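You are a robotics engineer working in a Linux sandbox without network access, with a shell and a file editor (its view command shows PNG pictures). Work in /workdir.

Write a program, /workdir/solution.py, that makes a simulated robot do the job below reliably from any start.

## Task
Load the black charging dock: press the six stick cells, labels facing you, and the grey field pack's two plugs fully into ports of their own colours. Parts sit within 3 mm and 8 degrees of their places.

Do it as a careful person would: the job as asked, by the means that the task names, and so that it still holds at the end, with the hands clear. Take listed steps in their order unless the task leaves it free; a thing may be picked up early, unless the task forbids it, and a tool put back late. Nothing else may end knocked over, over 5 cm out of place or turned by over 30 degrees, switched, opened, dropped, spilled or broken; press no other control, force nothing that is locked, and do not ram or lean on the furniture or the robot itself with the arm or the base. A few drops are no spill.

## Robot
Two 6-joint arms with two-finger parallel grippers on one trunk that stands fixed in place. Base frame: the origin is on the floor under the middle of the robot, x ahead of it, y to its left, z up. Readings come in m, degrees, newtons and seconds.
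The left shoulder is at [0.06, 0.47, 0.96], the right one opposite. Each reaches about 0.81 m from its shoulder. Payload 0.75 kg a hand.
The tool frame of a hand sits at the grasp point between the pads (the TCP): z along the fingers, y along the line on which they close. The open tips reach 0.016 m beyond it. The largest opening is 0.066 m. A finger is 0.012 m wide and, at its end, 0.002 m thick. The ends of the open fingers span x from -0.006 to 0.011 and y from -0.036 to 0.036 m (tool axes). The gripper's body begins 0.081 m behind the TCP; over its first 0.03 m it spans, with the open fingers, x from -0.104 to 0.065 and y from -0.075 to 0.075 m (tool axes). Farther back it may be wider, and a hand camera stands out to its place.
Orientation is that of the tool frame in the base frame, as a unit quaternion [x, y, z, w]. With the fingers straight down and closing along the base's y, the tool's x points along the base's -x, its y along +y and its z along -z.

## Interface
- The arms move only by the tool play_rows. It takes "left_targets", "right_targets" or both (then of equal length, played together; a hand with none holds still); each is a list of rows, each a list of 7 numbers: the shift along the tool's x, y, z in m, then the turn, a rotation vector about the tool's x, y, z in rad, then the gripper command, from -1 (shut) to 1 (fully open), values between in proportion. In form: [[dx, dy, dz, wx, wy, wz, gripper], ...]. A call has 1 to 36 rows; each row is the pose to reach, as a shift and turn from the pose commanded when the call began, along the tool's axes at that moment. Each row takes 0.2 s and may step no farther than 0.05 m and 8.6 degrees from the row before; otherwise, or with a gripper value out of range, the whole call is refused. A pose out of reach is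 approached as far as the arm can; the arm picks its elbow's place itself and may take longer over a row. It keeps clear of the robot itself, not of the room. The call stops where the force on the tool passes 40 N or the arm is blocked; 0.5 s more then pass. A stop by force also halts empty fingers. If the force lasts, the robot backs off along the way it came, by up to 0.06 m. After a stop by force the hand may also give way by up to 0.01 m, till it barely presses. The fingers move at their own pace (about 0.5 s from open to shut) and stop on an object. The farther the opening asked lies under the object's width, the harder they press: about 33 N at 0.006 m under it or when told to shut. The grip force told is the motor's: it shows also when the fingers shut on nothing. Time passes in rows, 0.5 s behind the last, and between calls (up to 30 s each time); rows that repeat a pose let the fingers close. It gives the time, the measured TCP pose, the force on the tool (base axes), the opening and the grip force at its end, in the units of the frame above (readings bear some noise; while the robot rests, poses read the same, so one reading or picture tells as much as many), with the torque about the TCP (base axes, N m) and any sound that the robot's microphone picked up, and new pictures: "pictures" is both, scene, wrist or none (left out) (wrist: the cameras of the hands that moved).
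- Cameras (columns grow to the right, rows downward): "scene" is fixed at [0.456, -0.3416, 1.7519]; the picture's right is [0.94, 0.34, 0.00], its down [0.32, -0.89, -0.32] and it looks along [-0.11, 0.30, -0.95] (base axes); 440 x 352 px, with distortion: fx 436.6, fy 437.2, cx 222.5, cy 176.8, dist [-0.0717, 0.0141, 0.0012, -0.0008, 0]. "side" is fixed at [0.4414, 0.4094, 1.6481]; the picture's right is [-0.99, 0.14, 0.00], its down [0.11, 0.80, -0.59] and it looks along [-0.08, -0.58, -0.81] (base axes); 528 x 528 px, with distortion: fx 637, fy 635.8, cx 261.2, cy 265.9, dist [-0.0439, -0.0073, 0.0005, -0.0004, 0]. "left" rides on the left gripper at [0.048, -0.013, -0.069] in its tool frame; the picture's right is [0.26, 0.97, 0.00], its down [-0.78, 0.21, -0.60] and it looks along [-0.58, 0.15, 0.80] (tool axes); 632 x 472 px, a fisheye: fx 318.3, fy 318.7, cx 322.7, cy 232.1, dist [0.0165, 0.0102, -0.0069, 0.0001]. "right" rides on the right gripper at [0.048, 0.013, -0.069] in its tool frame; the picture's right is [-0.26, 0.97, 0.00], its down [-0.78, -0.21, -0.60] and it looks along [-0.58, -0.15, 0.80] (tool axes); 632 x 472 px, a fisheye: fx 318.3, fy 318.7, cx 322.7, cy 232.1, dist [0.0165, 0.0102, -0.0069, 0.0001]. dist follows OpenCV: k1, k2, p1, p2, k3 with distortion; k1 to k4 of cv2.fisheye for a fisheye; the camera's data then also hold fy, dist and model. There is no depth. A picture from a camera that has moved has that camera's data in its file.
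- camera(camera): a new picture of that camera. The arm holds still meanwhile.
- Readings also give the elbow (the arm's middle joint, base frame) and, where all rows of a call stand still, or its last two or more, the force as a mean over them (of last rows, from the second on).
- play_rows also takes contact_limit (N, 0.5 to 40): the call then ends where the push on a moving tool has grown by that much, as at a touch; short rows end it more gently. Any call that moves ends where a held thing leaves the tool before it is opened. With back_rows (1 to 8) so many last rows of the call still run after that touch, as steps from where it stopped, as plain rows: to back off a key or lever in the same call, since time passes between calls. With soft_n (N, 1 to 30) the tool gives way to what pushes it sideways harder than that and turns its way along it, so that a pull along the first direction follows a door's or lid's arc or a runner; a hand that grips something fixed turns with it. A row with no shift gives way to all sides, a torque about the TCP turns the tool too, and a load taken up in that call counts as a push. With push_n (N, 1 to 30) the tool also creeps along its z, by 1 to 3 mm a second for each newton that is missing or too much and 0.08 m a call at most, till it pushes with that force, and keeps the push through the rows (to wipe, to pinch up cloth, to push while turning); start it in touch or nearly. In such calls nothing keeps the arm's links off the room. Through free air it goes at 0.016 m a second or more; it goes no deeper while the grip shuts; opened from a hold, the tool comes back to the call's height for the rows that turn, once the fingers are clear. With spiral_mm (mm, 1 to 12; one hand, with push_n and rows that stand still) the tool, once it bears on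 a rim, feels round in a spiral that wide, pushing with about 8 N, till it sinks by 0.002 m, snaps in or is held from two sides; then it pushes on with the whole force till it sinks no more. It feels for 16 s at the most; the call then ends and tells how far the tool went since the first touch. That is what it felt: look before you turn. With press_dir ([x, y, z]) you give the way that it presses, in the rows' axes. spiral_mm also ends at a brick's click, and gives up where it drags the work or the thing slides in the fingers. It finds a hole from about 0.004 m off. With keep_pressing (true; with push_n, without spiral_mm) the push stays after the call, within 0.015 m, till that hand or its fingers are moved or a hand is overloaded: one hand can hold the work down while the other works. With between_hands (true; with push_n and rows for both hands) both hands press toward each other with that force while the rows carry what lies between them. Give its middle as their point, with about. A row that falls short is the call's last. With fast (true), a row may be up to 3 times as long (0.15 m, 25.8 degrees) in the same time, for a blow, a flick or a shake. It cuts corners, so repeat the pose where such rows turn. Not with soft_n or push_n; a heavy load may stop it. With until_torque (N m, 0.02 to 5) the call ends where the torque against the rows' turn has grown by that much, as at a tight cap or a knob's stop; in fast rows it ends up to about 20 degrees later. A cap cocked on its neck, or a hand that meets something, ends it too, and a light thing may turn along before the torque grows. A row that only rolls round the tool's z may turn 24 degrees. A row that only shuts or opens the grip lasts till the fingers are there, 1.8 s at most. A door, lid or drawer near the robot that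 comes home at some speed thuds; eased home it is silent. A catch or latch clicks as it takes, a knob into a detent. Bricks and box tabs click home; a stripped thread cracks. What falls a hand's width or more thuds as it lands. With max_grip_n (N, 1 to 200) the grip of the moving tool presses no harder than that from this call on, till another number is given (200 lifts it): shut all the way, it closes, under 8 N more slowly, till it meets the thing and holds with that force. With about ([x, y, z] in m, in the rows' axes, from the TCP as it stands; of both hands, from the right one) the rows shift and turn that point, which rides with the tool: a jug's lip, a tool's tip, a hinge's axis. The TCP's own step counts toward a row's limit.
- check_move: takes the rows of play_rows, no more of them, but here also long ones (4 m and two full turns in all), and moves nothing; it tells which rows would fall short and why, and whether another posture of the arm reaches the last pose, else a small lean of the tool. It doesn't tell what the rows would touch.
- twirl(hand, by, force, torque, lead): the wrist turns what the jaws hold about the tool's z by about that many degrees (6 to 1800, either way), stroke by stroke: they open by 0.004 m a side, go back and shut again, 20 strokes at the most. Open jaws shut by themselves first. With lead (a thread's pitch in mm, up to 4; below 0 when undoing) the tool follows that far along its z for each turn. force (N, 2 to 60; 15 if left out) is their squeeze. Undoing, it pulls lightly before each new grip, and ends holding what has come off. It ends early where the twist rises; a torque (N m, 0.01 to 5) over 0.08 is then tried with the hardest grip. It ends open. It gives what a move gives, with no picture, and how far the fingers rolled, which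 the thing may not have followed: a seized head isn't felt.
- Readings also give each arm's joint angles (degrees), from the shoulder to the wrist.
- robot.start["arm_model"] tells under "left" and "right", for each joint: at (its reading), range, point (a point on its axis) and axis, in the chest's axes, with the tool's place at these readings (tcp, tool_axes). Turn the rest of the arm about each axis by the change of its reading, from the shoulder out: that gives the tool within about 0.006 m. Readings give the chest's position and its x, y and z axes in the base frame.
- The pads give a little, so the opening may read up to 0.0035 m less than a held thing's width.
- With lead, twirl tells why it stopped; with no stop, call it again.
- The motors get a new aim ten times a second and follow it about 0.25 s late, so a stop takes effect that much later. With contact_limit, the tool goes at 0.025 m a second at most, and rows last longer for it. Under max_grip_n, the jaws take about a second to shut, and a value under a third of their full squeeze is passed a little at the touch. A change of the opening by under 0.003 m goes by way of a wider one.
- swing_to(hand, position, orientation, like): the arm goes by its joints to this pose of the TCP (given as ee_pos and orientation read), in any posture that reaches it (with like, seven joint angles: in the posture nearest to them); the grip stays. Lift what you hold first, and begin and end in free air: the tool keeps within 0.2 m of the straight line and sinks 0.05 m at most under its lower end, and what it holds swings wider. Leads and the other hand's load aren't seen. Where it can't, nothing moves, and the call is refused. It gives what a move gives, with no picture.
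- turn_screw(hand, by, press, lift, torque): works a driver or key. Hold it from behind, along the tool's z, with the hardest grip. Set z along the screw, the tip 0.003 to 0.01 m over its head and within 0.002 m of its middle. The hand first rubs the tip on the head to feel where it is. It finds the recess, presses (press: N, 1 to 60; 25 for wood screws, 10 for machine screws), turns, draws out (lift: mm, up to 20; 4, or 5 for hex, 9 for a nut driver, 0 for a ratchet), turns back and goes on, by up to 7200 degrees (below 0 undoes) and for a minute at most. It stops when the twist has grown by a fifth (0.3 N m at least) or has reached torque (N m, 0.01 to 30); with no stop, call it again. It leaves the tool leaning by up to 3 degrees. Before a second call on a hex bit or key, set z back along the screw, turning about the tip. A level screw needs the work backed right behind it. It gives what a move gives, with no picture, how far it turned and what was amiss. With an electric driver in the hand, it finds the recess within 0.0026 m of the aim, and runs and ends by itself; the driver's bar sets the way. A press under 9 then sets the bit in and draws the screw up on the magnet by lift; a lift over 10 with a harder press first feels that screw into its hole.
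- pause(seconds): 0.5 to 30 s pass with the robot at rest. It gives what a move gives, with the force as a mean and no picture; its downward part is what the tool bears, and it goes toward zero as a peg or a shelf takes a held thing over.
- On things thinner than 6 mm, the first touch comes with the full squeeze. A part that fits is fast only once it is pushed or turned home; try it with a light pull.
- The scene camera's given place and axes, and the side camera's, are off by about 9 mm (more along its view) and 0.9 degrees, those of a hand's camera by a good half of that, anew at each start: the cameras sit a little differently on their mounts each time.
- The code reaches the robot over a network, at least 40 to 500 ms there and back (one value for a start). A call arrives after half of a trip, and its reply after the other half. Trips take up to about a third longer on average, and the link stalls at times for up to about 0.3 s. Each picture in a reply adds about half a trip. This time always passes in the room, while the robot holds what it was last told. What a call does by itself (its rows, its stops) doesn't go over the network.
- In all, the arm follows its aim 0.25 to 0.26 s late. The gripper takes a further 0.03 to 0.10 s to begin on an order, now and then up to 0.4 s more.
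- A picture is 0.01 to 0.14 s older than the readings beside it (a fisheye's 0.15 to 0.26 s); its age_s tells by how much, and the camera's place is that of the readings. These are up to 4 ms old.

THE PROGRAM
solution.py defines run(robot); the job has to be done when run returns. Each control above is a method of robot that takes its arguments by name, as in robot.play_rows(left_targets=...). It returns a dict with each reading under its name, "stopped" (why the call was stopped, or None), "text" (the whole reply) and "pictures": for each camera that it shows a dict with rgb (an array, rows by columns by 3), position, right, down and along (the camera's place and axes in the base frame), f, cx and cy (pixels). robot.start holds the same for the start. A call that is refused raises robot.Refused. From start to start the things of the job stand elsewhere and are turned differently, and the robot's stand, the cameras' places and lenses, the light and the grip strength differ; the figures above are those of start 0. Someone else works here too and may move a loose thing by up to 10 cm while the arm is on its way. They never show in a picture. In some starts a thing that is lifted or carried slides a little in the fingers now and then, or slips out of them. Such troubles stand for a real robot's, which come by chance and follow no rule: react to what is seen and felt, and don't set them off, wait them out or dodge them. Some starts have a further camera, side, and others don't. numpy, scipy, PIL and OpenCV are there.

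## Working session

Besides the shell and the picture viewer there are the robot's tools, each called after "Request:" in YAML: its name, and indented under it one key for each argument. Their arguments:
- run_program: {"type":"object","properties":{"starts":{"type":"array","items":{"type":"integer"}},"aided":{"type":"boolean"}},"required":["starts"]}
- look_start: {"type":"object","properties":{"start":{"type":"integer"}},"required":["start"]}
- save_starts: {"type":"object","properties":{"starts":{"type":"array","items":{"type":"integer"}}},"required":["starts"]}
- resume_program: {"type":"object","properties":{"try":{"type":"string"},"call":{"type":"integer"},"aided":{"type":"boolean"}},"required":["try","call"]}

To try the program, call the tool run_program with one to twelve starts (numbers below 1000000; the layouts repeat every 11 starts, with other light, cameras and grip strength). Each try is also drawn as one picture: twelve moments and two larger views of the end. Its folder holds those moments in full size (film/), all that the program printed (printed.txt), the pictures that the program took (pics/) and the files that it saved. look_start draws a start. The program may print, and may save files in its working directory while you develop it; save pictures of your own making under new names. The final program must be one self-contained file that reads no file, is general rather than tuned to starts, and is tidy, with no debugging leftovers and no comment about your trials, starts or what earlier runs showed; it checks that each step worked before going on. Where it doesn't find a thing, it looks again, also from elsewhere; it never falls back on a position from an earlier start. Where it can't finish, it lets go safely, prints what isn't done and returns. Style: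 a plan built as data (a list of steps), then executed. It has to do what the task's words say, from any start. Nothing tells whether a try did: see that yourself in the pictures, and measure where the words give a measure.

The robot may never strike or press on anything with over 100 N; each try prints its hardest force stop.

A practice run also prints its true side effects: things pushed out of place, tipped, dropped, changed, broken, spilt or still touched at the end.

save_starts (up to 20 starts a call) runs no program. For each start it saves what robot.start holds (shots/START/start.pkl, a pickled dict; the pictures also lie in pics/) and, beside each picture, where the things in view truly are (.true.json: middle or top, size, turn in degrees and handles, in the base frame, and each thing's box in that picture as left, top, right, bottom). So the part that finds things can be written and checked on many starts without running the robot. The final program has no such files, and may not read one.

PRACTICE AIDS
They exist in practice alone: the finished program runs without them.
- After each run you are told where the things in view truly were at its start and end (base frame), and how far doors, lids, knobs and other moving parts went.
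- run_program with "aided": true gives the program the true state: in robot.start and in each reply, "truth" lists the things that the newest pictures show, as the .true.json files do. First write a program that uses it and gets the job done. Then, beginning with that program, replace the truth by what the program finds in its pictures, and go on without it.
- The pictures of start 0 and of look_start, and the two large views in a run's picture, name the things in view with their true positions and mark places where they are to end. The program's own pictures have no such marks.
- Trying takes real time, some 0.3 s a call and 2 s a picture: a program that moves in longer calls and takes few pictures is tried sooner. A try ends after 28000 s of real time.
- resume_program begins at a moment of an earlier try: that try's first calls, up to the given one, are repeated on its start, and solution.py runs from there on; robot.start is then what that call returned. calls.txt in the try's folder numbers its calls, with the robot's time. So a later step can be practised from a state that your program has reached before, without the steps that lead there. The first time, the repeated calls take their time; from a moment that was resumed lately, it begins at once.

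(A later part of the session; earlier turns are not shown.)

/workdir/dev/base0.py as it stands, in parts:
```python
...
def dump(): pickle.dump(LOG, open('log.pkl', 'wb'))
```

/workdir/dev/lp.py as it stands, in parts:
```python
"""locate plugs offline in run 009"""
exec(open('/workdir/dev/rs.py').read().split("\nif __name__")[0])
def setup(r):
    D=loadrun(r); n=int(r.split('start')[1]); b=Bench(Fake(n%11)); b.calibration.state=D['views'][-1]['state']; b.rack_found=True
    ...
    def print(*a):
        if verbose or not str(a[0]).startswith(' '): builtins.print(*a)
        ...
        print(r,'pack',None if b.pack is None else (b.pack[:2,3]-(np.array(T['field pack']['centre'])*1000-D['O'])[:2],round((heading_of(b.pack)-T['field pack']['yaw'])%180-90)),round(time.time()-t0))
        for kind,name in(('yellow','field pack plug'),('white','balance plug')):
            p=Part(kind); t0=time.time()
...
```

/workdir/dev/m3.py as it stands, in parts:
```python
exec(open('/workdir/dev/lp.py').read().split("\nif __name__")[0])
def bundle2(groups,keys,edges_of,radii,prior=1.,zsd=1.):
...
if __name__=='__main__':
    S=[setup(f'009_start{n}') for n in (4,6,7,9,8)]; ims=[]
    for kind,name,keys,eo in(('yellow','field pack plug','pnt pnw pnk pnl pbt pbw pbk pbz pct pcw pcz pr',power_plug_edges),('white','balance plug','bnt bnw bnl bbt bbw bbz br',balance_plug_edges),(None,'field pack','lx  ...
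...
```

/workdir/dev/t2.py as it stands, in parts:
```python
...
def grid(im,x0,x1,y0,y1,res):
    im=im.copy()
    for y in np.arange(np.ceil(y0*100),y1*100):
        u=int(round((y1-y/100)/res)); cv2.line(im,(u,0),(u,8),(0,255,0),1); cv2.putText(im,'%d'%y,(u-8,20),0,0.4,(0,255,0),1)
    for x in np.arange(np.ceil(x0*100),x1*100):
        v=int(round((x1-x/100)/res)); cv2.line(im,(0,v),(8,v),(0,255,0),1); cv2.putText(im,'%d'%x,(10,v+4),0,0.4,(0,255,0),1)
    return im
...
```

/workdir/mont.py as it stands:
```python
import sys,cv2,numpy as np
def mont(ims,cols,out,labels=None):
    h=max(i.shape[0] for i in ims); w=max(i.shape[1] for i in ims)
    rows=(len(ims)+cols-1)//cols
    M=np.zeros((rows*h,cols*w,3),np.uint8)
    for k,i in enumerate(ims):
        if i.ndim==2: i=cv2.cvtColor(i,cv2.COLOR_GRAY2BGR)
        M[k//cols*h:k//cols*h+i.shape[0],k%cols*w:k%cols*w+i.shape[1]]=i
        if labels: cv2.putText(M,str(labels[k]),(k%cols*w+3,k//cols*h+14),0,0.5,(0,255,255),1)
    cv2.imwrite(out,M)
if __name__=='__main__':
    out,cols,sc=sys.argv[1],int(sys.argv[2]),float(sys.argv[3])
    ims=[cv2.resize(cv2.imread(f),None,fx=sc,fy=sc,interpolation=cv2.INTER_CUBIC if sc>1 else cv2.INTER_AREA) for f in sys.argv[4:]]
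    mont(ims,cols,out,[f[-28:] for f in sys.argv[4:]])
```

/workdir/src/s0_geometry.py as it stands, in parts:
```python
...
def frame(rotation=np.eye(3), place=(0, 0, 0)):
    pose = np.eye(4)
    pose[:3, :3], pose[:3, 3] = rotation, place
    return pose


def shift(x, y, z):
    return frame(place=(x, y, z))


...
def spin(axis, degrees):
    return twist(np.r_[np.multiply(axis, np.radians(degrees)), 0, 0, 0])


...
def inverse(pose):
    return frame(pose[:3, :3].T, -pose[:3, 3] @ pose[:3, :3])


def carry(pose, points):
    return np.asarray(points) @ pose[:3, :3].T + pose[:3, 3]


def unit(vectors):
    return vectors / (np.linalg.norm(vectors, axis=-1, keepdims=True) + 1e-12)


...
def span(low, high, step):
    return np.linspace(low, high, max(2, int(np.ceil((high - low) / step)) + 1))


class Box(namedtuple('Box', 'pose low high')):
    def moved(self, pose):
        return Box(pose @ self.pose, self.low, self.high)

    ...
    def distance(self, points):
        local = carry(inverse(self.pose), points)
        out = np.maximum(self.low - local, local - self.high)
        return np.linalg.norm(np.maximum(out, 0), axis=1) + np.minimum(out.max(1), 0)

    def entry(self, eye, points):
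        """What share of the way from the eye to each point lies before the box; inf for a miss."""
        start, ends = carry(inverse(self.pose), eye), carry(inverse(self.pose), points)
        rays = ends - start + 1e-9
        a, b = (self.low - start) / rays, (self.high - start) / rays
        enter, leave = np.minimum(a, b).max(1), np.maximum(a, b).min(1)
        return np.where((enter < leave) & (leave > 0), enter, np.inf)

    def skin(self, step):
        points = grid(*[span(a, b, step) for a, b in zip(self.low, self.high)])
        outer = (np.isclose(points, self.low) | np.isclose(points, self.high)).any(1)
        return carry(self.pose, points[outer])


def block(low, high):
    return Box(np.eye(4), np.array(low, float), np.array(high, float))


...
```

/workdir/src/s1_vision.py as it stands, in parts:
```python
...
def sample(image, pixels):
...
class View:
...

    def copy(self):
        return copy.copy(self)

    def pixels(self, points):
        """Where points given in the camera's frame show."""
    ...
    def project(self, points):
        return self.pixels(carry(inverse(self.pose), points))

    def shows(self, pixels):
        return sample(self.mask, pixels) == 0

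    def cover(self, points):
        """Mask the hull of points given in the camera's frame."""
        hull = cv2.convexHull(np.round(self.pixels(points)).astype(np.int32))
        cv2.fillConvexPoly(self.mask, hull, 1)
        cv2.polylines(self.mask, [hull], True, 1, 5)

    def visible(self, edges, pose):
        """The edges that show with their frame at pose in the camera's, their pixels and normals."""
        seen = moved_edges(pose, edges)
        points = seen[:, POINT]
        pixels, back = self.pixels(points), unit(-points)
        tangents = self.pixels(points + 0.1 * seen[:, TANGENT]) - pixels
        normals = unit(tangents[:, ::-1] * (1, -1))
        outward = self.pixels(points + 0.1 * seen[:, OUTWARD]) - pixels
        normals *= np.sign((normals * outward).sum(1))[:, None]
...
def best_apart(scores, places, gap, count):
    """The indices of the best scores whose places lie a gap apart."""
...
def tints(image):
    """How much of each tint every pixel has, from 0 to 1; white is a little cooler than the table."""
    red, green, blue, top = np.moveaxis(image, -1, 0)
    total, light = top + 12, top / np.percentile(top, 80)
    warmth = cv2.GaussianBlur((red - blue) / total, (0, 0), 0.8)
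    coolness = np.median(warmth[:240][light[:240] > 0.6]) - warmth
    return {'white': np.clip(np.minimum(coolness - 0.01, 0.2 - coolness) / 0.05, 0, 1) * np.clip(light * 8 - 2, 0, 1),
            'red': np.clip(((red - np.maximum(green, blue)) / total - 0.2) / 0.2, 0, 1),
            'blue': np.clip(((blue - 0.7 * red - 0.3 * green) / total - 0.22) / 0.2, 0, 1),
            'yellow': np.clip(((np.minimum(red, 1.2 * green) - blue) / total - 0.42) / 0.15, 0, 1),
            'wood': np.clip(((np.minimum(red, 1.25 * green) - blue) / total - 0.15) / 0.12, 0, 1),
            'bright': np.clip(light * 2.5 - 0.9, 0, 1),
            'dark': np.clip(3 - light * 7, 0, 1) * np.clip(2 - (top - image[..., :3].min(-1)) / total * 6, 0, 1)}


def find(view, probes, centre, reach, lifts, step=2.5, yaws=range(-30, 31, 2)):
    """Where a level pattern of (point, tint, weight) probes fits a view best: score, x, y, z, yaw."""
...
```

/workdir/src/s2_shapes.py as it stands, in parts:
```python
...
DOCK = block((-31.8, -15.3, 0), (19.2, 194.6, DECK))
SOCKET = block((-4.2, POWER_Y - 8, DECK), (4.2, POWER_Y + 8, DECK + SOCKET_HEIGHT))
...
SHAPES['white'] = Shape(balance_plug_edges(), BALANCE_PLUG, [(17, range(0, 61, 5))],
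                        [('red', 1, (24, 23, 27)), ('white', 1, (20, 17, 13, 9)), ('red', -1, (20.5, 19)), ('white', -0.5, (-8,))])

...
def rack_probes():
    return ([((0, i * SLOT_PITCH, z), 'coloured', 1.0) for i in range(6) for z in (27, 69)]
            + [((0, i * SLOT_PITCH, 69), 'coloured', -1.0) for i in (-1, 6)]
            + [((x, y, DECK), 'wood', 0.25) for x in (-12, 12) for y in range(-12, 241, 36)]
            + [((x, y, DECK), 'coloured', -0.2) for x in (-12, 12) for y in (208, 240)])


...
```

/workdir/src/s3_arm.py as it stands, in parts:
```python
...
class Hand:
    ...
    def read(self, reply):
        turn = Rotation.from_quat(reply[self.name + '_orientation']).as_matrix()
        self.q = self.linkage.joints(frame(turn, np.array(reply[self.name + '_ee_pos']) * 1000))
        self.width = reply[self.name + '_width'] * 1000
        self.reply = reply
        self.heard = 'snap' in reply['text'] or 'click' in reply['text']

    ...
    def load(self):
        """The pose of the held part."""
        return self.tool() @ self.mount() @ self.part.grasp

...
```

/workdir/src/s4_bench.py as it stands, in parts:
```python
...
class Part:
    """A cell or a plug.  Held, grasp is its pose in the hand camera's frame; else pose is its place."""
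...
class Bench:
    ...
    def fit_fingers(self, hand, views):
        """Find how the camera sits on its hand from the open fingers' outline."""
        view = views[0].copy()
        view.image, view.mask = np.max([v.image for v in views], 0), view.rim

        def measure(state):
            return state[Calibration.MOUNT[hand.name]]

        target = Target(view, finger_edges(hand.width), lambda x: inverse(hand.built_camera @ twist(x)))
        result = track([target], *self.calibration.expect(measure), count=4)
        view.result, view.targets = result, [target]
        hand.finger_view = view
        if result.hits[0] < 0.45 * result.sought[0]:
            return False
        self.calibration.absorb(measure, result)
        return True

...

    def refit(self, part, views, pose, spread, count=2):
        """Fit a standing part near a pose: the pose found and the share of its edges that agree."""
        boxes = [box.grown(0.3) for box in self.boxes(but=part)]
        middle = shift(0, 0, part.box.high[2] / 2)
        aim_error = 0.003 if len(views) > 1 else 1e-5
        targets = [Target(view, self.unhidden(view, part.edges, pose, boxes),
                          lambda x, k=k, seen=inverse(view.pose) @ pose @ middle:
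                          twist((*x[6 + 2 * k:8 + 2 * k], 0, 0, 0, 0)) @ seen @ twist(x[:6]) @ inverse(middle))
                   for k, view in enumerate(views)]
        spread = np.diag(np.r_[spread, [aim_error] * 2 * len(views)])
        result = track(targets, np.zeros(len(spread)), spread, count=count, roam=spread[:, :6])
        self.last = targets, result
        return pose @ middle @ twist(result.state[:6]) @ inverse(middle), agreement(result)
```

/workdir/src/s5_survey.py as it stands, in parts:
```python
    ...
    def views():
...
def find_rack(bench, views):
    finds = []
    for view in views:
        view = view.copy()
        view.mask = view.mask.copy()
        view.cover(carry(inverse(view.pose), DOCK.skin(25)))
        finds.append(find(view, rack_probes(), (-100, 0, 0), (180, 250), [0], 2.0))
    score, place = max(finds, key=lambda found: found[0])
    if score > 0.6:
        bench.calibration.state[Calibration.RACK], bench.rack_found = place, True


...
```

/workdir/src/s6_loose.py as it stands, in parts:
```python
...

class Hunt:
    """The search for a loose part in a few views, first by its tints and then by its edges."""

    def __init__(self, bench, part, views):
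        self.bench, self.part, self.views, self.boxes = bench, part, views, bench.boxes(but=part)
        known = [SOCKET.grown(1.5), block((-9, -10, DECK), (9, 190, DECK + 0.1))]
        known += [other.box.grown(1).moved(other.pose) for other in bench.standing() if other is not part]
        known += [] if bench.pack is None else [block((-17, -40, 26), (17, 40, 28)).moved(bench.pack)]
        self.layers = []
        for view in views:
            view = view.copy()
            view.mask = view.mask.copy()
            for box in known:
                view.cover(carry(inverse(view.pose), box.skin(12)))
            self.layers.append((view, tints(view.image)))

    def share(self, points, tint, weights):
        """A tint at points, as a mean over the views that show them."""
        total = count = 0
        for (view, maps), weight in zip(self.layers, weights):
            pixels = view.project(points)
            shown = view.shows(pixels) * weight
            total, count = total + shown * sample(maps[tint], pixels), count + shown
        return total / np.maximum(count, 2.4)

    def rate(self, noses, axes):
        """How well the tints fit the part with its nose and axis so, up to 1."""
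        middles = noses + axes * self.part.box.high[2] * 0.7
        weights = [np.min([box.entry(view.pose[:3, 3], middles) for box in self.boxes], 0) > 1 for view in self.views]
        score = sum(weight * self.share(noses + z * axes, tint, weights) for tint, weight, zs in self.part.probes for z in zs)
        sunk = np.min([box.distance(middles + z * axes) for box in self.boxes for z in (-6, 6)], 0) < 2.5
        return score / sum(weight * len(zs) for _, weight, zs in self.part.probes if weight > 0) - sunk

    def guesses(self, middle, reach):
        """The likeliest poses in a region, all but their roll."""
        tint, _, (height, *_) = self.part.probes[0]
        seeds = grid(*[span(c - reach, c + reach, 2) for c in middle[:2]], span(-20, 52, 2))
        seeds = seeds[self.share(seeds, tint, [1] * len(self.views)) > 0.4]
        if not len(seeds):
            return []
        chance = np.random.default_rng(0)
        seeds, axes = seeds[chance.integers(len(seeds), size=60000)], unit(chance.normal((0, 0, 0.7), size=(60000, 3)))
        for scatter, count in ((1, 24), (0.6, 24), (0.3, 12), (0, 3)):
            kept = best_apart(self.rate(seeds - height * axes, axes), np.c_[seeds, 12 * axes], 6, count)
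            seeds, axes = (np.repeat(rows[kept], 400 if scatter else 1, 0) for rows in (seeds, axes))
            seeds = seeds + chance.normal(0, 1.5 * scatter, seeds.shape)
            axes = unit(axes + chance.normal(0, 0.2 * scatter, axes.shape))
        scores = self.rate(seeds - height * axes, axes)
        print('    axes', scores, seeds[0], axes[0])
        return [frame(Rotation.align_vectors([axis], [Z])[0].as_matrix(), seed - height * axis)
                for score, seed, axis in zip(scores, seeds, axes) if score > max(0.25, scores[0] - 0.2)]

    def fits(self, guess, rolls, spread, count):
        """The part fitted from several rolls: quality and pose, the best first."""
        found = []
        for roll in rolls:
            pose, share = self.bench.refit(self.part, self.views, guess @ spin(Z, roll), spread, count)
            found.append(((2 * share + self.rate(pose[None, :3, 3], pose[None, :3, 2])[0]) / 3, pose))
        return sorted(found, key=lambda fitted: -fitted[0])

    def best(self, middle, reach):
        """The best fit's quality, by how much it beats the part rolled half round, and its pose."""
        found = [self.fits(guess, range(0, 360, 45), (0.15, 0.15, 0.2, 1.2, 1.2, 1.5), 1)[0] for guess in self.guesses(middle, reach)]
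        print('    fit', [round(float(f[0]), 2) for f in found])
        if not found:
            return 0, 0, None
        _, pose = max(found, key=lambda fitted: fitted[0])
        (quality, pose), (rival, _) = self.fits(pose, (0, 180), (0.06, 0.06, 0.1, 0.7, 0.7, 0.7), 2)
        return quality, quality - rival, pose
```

```bash
cd /workdir && python3 - <<'EOF'
def sub(f,a,b):
    s=open(f).read(); assert s.count(a)==1,(f,a,s.count(a)); open(f,'w').write(s.replace(a,b))
sub('src/s1_vision.py',"""    warmth = cv2.GaussianBlur((red - blue) / total, (0, 0), 0.8)
    coolness = np.median(warmth[:240][light[:240] > 0.6]) - warmth
""","""    redness, warmth = (red - np.maximum(green, blue)) / total, cv2.GaussianBlur((red - blue) / total, (0, 0), 0.8)
    table = np.nonzero(light[:240] > 0.6)
    coolness = np.median(warmth[table]) - warmth
""")
sub('src/s1_vision.py',"""            'red': np.clip(((red - np.maximum(green, blue)) / total - 0.2) / 0.2, 0, 1),
""","""            'rosy': np.clip((redness - np.median(redness[table]) - 0.08) / 0.12, 0, 1),
            'red': np.clip((redness - 0.2) / 0.2, 0, 1),
""")
sub('src/s2_shapes.py',"""[('red', 1, (24, 23, 27)), ('white', 1, (20, 17, 13, 9)), ('red', -1, (20.5, 19)), ('white', -0.5, (-8,))])""",
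"""[('rosy', 1, (25, 23.5, 28)), ('white', 1, (19, 17, 13, 9)), ('rosy', -1, (20, 18)), ('white', -0.5, (-8,))])""")
sub('src/s1_vision.py','''    def cover(self, points):
        """Mask the hull of points given in the camera's frame."""
        hull = cv2.convexHull(np.round(self.pixels(points)).astype(np.int32))
        cv2.fillConvexPoly(self.mask, hull, 1)
        cv2.polylines(self.mask, [hull], True, 1, 5)
''','''    def cover(self, points):
        """Mask the hull of points given in the camera's frame."""
        hull = cv2.convexHull(np.round(self.pixels(points)).astype(np.int32))
        cv2.fillConvexPoly(self.mask, hull, 1)
        cv2.polylines(self.mask, [hull], True, 1, 5)

    def without(self, boxes):
        """A copy with these boxes masked."""
        view = copy.copy(self)
        view.mask = self.mask.copy()
        for box in boxes:
            view.cover(carry(inverse(self.pose), box.skin(15)))
        return view
''')
sub('src/s1_vision.py','''    def copy(self):
        return copy.copy(self)

''','')
sub('src/s4_bench.py',"view = views[0].copy()","view = copy.copy(views[0])")
sub('src/s5_survey.py',"""    finds = []
    for view in views:
        view = view.copy()
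        view.mask = view.mask.copy()
        view.cover(carry(inverse(view.pose), DOCK.skin(25)))
        finds.append(find(view, rack_probes(), (-100, 0, 0), (180, 250), [0], 2.0))
""","""    finds = [find(view.without([DOCK]), rack_probes(), (-100, 0, 0), (180, 250), [0], 2.0) for view in views]
""")
s=open('src/s6_loose.py').read()
a=s.index("        known += [] if"); b=s.index("    def share(")
s=s[:a]+'''        known += [] if bench.pack is None else [block((-17, -40, 26), (17, 40, 28)).moved(bench.pack)]
        self.layers = [(view.without(known), tints(view.image)) for view in views]
        for view, maps in self.layers:
            maps['white'] *= 1 - np.float32(0.7) * view.without(self.boxes).mask

'''+s[b:]
s=s.replace("(0, 3)):","(0, 4)):")
open('src/s6_loose.py','w').write(s)
EOF
(python3 dev/lp.py q 009_start1 009_start2 009_start4 009_start6 > /tmp/a.txt 2>&1 &  python3 dev/lp.py q 009_start7 009_start8 009_start9 > /tmp/b.txt 2>&1; wait); cat /tmp/a.txt /tmp/b.txt | cut -c1-150 | grep -v "pack\|yellow"
```

```text
white over 0.74 0.01 dpos [ 3.35 -1.39 -1.23] dyaw -13 tilt 1/11 10
white near 0.56 0.0 dpos [ 0.28  0.92 -0.79] dyaw 0 tilt 16/11 15
white over 0.65 0.0 dpos [ 0.79 -0.09  0.24] dyaw 2 tilt 38/35 10
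white near 0.69 0.0 dpos [ 0.72 -0.45  0.02] dyaw -1 tilt 35/35 12
white over 0.64 0.0 dpos [0.14 0.37 0.41] dyaw 1 tilt 2/0 8
white near 0.79 0.0 dpos [ 0.28  0.09 -0.46] dyaw 0 tilt 1/0 13
white over 0.54 0.0 dpos [-3.8   1.97  1.3 ] dyaw -5 tilt 17/9 8
white near 0.4 0.02 dpos [-12.69  20.35  41.5 ] dyaw -42 tilt 122/9 11
white over 0.72 0.02 dpos [ 0.36  0.52 -0.86] dyaw 0 tilt 12/13 14
white near 0.7 0.0 dpos [ 0.52  0.35 -1.21] dyaw 0 tilt 12/13 16
white over 0.66 0.0 dpos [ 0.09 -0.43 -0.43] dyaw 2 tilt 14/13 14
white near 0.63 0.0 dpos [-0.12 -0.58 -0.53] dyaw 1 tilt 13/13 16
white over 0.47 0.0 dpos [-51.64  97.74  -3.02] dyaw -58 tilt 103/1 8
white near 0.79 0.0 dpos [ 0.13  0.47 -0.52] dyaw 0 tilt 0/1 13
```

```bash
cd /workdir && python3 - <<'EOF'
def sub(f,a,b):
    s=open(f).read(); assert s.count(a)==1,(f,a,s.count(a)); open(f,'w').write(s.replace(a,b))
s=open('src/s6_loose.py').read()
a=s.index("    def guesses("); b=s.index("    def fits(")
s=s[:a]+'''    def guesses(self, middle, reach):
        """The likeliest poses in a region, all but their roll."""
        tint, _, (height, *_) = self.part.probes[0]
        seeds = grid(*[span(c - reach, c + reach, 1.7) for c in middle[:2]], span(-20, 52, 1.7))
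        seeds = seeds[self.share(seeds, tint, [1] * len(self.views)) > 0.55]
        if len(seeds) < 3:
            return []
        chance, axes = np.random.default_rng(0), np.tile(0.5 * Z, (len(seeds), 1))
        if height > self.part.box.high[2]:      # the tint is the lead's: seek its ends
            axes = np.array([seeds[near].mean(0) for near in cKDTree(seeds).query_ball_point(seeds, 9)]) - seeds
            ends = best_apart(np.linalg.norm(axes, axis=1), seeds, 6, 16)
            seeds, axes = seeds[ends], axes[ends]
        picks = chance.integers(len(seeds), size=40000)
        seeds, axes = seeds[picks], unit(axes[picks] + chance.normal(size=(len(picks), 3)))
        for scatter, count in ((1, 24), (0.6, 24), (0.3, 16), (0, 5)):
            kept = best_apart(self.rate(seeds - height * axes, axes), np.c_[seeds, 12 * axes], 7, count)
            seeds, axes = (np.repeat(rows[kept], 400 if scatter else 1, 0) for rows in (seeds, axes))
            seeds = seeds + chance.normal(0, 1.2 * scatter, seeds.shape)
            axes = unit(axes + chance.normal(0, 0.2 * scatter, axes.shape))
        scores = self.rate(seeds - height * axes, axes)
        print('    axes', scores, seeds[0], axes[0])
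        return [frame(Rotation.align_vectors([axis], [Z])[0].as_matrix(), seed - height * axis)
                for score, seed, axis in zip(scores, seeds, axes) if score > max(0.25, scores[0] - 0.25)]

'''+s[b:]
s=s.replace("""        sunk = np.min([box.distance(middles + z * axes) for box in self.boxes for z in (-6, 6)], 0) < 2.5
        return score / sum(weight * len(zs) for _, weight, zs in self.part.probes if weight > 0) - sunk
""","""        sunk = np.min([box.distance(middles + z * axes) for box in self.boxes for z in (-6, 6)], 0) < 2.5
        ends = noses, noses + axes * self.part.box.high[2]
        air = np.min([[end[:, 2], *(box.distance(end) for box in self.boxes)] for end in ends], (0, 1))
        return (score / sum(weight * len(zs) for _, weight, zs in self.part.probes if weight > 0)
                - sunk - np.clip((air - 7) / 25, 0, 0.3))
""")
open('src/s6_loose.py','w').write(s)
EOF
(python3 dev/lp.py q 009_start1 009_start2 009_start4 009_start6 > /tmp/a.txt 2>&1 &  python3 dev/lp.py q 009_start7 009_start8 009_start9 > /tmp/b.txt 2>&1; wait); cat /tmp/a.txt /tmp/b.txt | cut -c1-150 | grep -v "pack"
```

```text
yellow over 0.72 0.03 dpos [ 0.88  2.29 -0.01] dyaw -4 tilt 2/2 14
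yellow near 0.77 0.11 dpos [ 0.72  1.98 -0.44] dyaw -4 tilt 2/2 13
white over 0.36 0.01 dpos [-15.71   5.32 -29.23] dyaw -79 tilt 37/11 9
white near 0.56 0.0 dpos [ 0.48  1.08 -0.93] dyaw 0 tilt 16/11 13
yellow over 0.84 0.0 dpos [-0.23  0.29 -0.78] dyaw -175 tilt 56/54 12
yellow near 0.74 0.09 dpos [ 0.6   0.48 -1.26] dyaw 0 tilt 54/54 14
white over 0.52 0.01 dpos [ 2.95 -8.76 -3.12] dyaw -42 tilt 6/35 12
white near 0.38 0.01 dpos [-1.41  1.17  4.67] dyaw 49 tilt 19/35 14
yellow over 0.84 0.04 dpos [ 0.07  0.8  -0.91] dyaw 2 tilt 5/5 12
yellow near 0.8 0.13 dpos [ 0.01  0.37 -1.37] dyaw 2 tilt 5/5 17
white over 0.65 0.01 dpos [0.21 0.31 0.31] dyaw 1 tilt 2/0 11
white near 0.79 0.0 dpos [ 0.28  0.08 -0.47] dyaw 0 tilt 1/0 12
yellow over 0.83 0.03 dpos [ 1.17 -0.01 -1.01] dyaw 1 tilt 0/0 9
yellow near 0.82 0.12 dpos [ 0.27  0.15 -0.48] dyaw -1 tilt 0/0 10
white over 0.36 0.01 dpos [ 1.65 -4.32 -4.46] dyaw -88 tilt 61/9 9
white near 0.67 0.0 dpos [-0.29  0.19 -0.18] dyaw -0 tilt 9/9 12
yellow over 0.82 0.06 dpos [ 1.28  0.21 -0.95] dyaw 1 tilt 0/0 14
yellow near 0.78 0.06 dpos [ 0.7   0.2  -0.63] dyaw 1 tilt 0/0 12
white over 0.5 0.01 dpos [ 3.79 -0.87 -6.25] dyaw 13 tilt 14/13 14
white near 0.7 0.0 dpos [ 0.52  0.35 -1.2 ] dyaw 0 tilt 12/13 16
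yellow over 0.77 0.06 dpos [ 0.92  0.16 -1.83] dyaw 2 tilt 33/32 10
yellow near 0.67 0.02 dpos [ 0.1   0.05 -1.43] dyaw -0 tilt 32/32 13
white over 0.57 0.01 dpos [-1.18  0.29 -0.18] dyaw -1 tilt 14/13 14
white near 0.63 0.0 dpos [-0.03 -0.58 -0.59] dyaw 1 tilt 13/13 14
yellow over 0.88 0.1 dpos [ 0.27  0.39 -0.43] dyaw 1 tilt 1/0 12
yellow near 0.83 0.13 dpos [-0.11  0.16 -0.5 ] dyaw 0 tilt 0/0 15
white over 0.28 0.0 dpos [-214.13   96.92  -11.76] dyaw 19 tilt 12/1 7
white near 0.79 0.0 dpos [ 0.1   0.57 -0.47] dyaw 1 tilt 0/1 15
```

```bash
cd /workdir && cat > /tmp/d.py <<'EOF'
exec(open('/workdir/dev/lp.py').read().split("\nif __name__")[0])
import builtins
def print(*a):
    if not str(a[0]).startswith('    '): builtins.print(*a)
P={(r,k):(pose,pack) for f in ('1','7') for r,k,pose,pack in pickle.load(open(f'v/lp_{f}.pkl','rb'))}
if not os.path.exists('v/truew.pkl'):
    W={}
    for n in (1,2,4,6,7,8,9):
        D,b,V,T=setup(f'009_start{n}'); pose,b.pack=P[f'009_start{n}','white']; p=Part('white')
        if n==2:
            t=T['balance plug']; c=np.array(t['centre'])*1000-D['O']
            pose=max((b.refit(p,V['balance plug'],shift(*c)@spin(Z,a)@spin(Y,35)@spin(Z,-a+t['yaw']+90)@shift(0,0,-11),(.1,.1,.1,1,1,1)) for a in range(0,360,30)),key=lambda f:f[1])[0]
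        W[n]=pose,b.pack
    pickle.dump(W,open('v/truew.pkl','wb'))
W=pickle.load(open('v/truew.pkl','rb'))
for n in W:
    D,b,V,T=setup(f'009_start{n}'); pose,b.pack=W[n]; p=Part('white'); top=carry(pose,(0,0,22))
    for key,mid,reach in (('over',(-130,230),170),('balance plug',top,30)):
        H=Hunt(b,p,V[key]); seeds=grid(*[span(c - reach, c + reach, 1.7) for c in mid[:2]], span(-20, 52, 1.7)); sh=H.share(seeds,'rosy',[1]*4); out=[]
        for th in (.45,.6,.75):
            s=seeds[sh>th]; ax=np.array([s[near].mean(0) for near in cKDTree(s).query_ball_point(s, 9)])-s
            ends=best_apart(np.linalg.norm(ax,axis=1),s,6,16); d=np.linalg.norm(s[ends]-top,axis=1); k=d.argmin()
            out.append(f'{len(s):5d} rank{k:2d} {carry(inverse(pose),s[ends[k]]).round(0)} ang{np.degrees(np.arccos(unit(ax[ends[k]])@pose[:3,2])):3.0f}')
        print(n,key[:4],*out,sep=' | ')
EOF
python3 /tmp/d.py | cut -c1-170
```

```text
Traceback (most recent call last):
  File "/tmp/d.py", line 24, in <module>
    print(n,key[:4],*out,sep=' | ')
    ~~~~~^^^^^^^^^^^^^^^^^^^^^^^^^^
TypeError: print() got an unexpected keyword argument 'sep'
```

```bash
cd /workdir && sed -i "s/print(n,key\[:4\],\*out,sep=' | ')/print(n,key[:4],' | '.join(out))/" /tmp/d.py && python3 /tmp/d.py | cut -c1-170
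```

```text
1 over  6779 rank11 [ 5. 20. -1.] ang 12 |  1338 rank13 [ 1.  2. 32.] ang 83 |   407 rank 4 [ 2.  7. 22.] ang 16
1 bala   595 rank 7 [-2.  0. 21.] ang 20 |   118 rank 3 [ 0. -1. 29.] ang  6 |     9 rank 2 [  7. -25.  11.] ang 90
2 over  7356 rank15 [-34.   4.  40.] ang126 |  2283 rank 7 [ 7. -1. 22.] ang 57 |  1045 rank 3 [ 2.  1. 23.] ang 30
2 bala  2589 rank 7 [ 7.  5. 22.] ang 68 |   580 rank13 [ 3.  1. 24.] ang 48 |   246 rank 7 [-0.  0. 22.] ang 11
4 over 23427 rank15 [ 1. -2. 52.] ang129 |  3273 rank15 [ 1.  4. 27.] ang 28 |   723 rank 0 [ 1. -0. 27.] ang  9
4 bala  2224 rank12 [ 4. -9. 29.] ang 65 |   549 rank 4 [ 0.  0. 24.] ang  7 |   284 rank 1 [ 0.  0. 24.] ang  8
6 over  6378 rank 8 [-2. -6. 24.] ang104 |  2665 rank 4 [-1. -7. 17.] ang 76 |  1462 rank 8 [ 0. -1. 24.] ang 67
6 bala   622 rank 3 [ 0. -0. 22.] ang  9 |   349 rank 3 [-1. -1. 24.] ang 12 |   146 rank 0 [ 0. -0. 24.] ang 14
7 over  5308 rank 9 [-3.  5. 52.] ang149 |  1697 rank 1 [ 6. -3. 18.] ang 28 |   795 rank 0 [ 0.  0. 24.] ang  8
7 bala   808 rank 4 [ 2.  0. 22.] ang 23 |   329 rank 1 [ 0.  0. 22.] ang  2 |   149 rank 0 [ 0.  0. 22.] ang  3
8 over  4777 rank 0 [ -2.  -4. -17.] ang 28 |  1341 rank10 [-4.  2. 22.] ang 29 |   664 rank 0 [-1. -0. 23.] ang  5
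8 bala   627 rank 9 [-0. -0. 23.] ang 10 |   220 rank 6 [-1.  1. 24.] ang 14 |   114 rank 1 [-0. -0. 23.] ang  8
9 over 29000 rank13 [-44.  25.  -2.] ang 45 |  6386 rank11 [13. -6. 19.] ang 52 |  1074 rank 3 [ 2.  1. 24.] ang 16
9 bala  1538 rank15 [ 2. -6. 27.] ang 77 |   344 rank 2 [-0.  0. 22.] ang  1 |   139 rank 0 [-0.  0. 22.] ang  0
```

```bash
cd /workdir && python3 - <<'EOF'
def sub(f,a,b):
    s=open(f).read(); assert s.count(a)==1,(f,a,s.count(a)); open(f,'w').write(s.replace(a,b))
s=open('src/s6_loose.py').read()
a=s.index("    def share("); b=s.index("    def best(")
s=s[:a]+'''    def unblocked(self, points):
        return [np.min([box.entry(view.pose[:3, 3], points) for box in self.boxes], 0) > 1 for view in self.views]

    def share(self, points, tint, weights):
        """A tint at points, as a mean over the views that show them."""
        total = count = 0
        for (view, maps), weight in zip(self.layers, weights):
            pixels = view.project(points)
            shown = view.shows(pixels) * weight
            total, count = total + shown * sample(maps[tint], pixels), count + shown
        return total / np.maximum(count, 2.3)

    def rate(self, noses, axes):
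        """How well the tints fit the part with its nose and axis so, up to 1; it must rest on something."""
        length, probes = self.part.box.high[2], self.part.probes
        weights = self.unblocked(noses + axes * length * 0.7)
        score = sum(weight * self.share(noses + z * axes, tint, weights) for tint, weight, zs in probes for z in zs)
        air = np.array([[end[:, 2], np.min([box.distance(end) for box in self.boxes], 0)]
                        for end in (noses + axes * z for z in (3, length / 2, length - 3))])
        return (score / sum(weight * len(zs) for _, weight, zs in probes if weight > 0)
                - (air[:, 1].min(0) < 1) - np.clip((air.min((0, 1)) - 9) / 25, 0, 0.3))

    def guesses(self, middle, reach):
        """The likeliest poses in a region, all but their roll."""
        tint, chance = self.part.probes[0][0], np.random.default_rng(0)
        seeds = grid(*[span(c - reach, c + reach, 1.7) for c in middle[:2]], span(-20, 52, 1.7))
        seeds = seeds[self.share(seeds, tint, [1] * len(self.views)) > 0.3]
        shares = self.share(seeds, tint, self.unblocked(seeds))
        hulls = [seeds[shares > least] for least in (0.76, 0.62) if (shares > least).sum() > 3]
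        if not hulls:
            return []
        seeds, axes, play = hulls[-1], 0 * hulls[-1] + 0.5 * Z, 1.2
        if self.pivot > self.part.box.high[2]:
            (seeds, axes), play = np.concatenate([lead_ends(hull) for hull in hulls], 1), 0.2
        picks = chance.integers(len(seeds), size=min(40000, 200 * len(seeds)))
        seeds, axes = seeds[picks], unit(axes[picks] + chance.normal(size=(len(picks), 3)))
        for scatter, count in ((1, 24), (0.5, 16), (0, 5)):
            scores = self.rate(seeds - self.pivot * axes, axes)
            kept = best_apart(scores, np.c_[seeds, 8 * axes], 5, count)
            seeds, axes = (np.repeat(rows[kept], 300 if scatter else 1, 0) for rows in (seeds, axes))
            seeds = seeds + chance.normal(0, play * scatter, seeds.shape)
            axes = unit(axes + chance.normal(0, 0.12 * scatter, axes.shape))
        print('    axes', scores[kept], seeds[0], axes[0])
        return [frame(Rotation.align_vectors([axis], [Z])[0].as_matrix(), seed - self.pivot * axis)
                for score, seed, axis in zip(scores[kept], seeds, axes) if score > max(0.2, scores.max() - 0.25)]

    def fits(self, guess, rolls, spread, count):
        """The part fitted from several rolls: quality and pose, the best first."""
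        found = []
        for roll in rolls:
            pose, share = self.bench.refit(self.part, self.views, guess @ spin(Z, roll), spread, count, self.pivot)
            found.append(((2 * share + self.rate(pose[None, :3, 3], pose[None, :3, 2])[0]) / 3, pose))
        return sorted(found, key=lambda fitted: -fitted[0])

'''+s[b:]
s=s.replace("""class Hunt:""",'''def lead_ends(hull):
    """The ends of a thin cloud of points, and the ways along it from there."""
    ways = np.array([hull[near].mean(0) for near in cKDTree(hull).query_ball_point(hull, 9)]) - hull
    ends = best_apart(np.linalg.norm(ways, axis=1), hull, 6, 12)
    return np.array([hull[ends], ways[ends]])


class Hunt:''')
s=s.replace("""        known = [SOCKET""","""        self.pivot = part.probes[0][2][0]
        known = [SOCKET""")
s=s.replace("range(0, 360, 45), (0.15, 0.15, 0.2, 1.2, 1.2, 1.5), 1)","range(0, 180, 45), (0.17, 0.17, 0.2, 1.0, 1.0, 1.3), 2)")
open('src/s6_loose.py','w').write(s)
sub('src/s4_bench.py',"def refit(self, part, views, pose, spread, count=2):","def refit(self, part, views, pose, spread, count=2, pivot=15):")
sub('src/s4_bench.py',"middle = shift(0, 0, part.box.high[2] / 2)","middle = shift(0, 0, pivot)")
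sub('src/s2_shapes.py',"('rosy', 1, (25, 23.5, 28))","('rosy', 1, (23, 25, 28))")
EOF
(python3 dev/lp.py q 009_start1 009_start2 009_start4 009_start6 > /tmp/a.txt 2>&1 &  python3 dev/lp.py q 009_start7 009_start8 009_start9 > /tmp/b.txt 2>&1; wait); cat /tmp/a.txt /tmp/b.txt | cut -c1-150 | grep -v "pack"
```

```text
yellow over 0.72 0.02 dpos [ 1.04  2.34 -0.09] dyaw -9 tilt 2/2 8
yellow near 0.77 0.11 dpos [ 0.75  1.93 -0.5 ] dyaw -4 tilt 2/2 9
white over 0.73 0.0 dpos [ 3.48 -1.33 -1.31] dyaw -13 tilt 1/11 4
white near 0.57 0.01 dpos [ 0.69  1.2  -1.53] dyaw 0 tilt 16/11 7
yellow over 0.84 0.01 dpos [-0.26  0.09 -0.98] dyaw -175 tilt 56/54 7
yellow near 0.73 0.09 dpos [ 0.6   0.45 -1.25] dyaw 0 tilt 54/54 9
white over 0.63 0.0 dpos [ 1.23 -0.21 -0.13] dyaw 1 tilt 38/35 5
white near 0.69 0.0 dpos [ 0.72 -0.5  -0.01] dyaw -1 tilt 35/35 6
yellow over 0.84 0.05 dpos [ 0.18  0.54 -0.99] dyaw 2 tilt 5/5 8
yellow near 0.8 0.12 dpos [ 0.03  0.38 -1.41] dyaw 2 tilt 5/5 8
white over 0.64 0.0 dpos [0.17 0.19 0.44] dyaw 1 tilt 2/0 5
white near 0.78 0.0 dpos [ 0.32  0.04 -0.5 ] dyaw 0 tilt 1/0 3
yellow over 0.82 0.02 dpos [ 0.65 -0.13 -0.29] dyaw 0 tilt 0/0 6
yellow near 0.82 0.1 dpos [ 0.32  0.09 -0.49] dyaw -1 tilt 0/0 9
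white over 0.64 0.01 dpos [-0.16  0.23 -0.11] dyaw -1 tilt 9/9 6
white near 0.67 0.0 dpos [-0.26  0.18 -0.21] dyaw -0 tilt 9/9 8
yellow over 0.82 0.05 dpos [ 1.1   0.21 -0.83] dyaw 1 tilt 0/0 8
yellow near 0.78 0.06 dpos [ 0.64  0.19 -0.59] dyaw 1 tilt 0/0 8
white over 0.69 0.0 dpos [ 0.53  0.41 -1.11] dyaw -0 tilt 12/13 5
white near 0.7 0.0 dpos [ 0.51  0.35 -1.19] dyaw 0 tilt 12/13 8
yellow over 0.77 0.06 dpos [ 0.65  0.22 -1.48] dyaw 2 tilt 33/32 7
yellow near 0.67 0.03 dpos [ 0.11 -0.01 -1.4 ] dyaw -0 tilt 32/32 7
white over 0.66 0.0 dpos [ 0.15 -0.47 -0.42] dyaw 2 tilt 14/13 4
white near 0.63 0.01 dpos [-0.06 -0.56 -0.58] dyaw 1 tilt 13/13 5
yellow over 0.87 0.09 dpos [ 0.72  0.52 -0.82] dyaw 1 tilt 1/0 6
yellow near 0.82 0.13 dpos [-0.06  0.16 -0.58] dyaw 0 tilt 0/0 8
white over 0.54 0.0 dpos [-1.19  0.4   0.36] dyaw 3 tilt 9/1 6
white near 0.79 0.0 dpos [ 0.12  0.51 -0.47] dyaw 0 tilt 0/1 4
```

```bash
cd /workdir
ls runs/009_start2/film | head -20; python3 - <<'EOF'
import cv2,glob
from mont import mont
f=sorted(glob.glob('runs/009_start2/film/*'))
ims=[cv2.imread(f[i]) for i in (0,7)]+[cv2.imread('shots/2/pics/000_scene.png')]
ims=[cv2.resize(i,(600,int(600*i.shape[0]/i.shape[1]))) for i in ims if i is not None]
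h=max(i.shape[0] for i in ims); ims=[cv2.copyMakeBorder(i,0,h-i.shape[0],0,0,0) for i in ims]
cv2.imwrite('v/a.png',cv2.hconcat(ims))
EOF
```

```text
00_0s.png
01_17s.png
02_35s.png
03_51s.png
04_69s.png
05_82s.png
06_113s.png
07_130s.png
08_150s.png
09_172s.png
10_212s.png
11_239s.png
```

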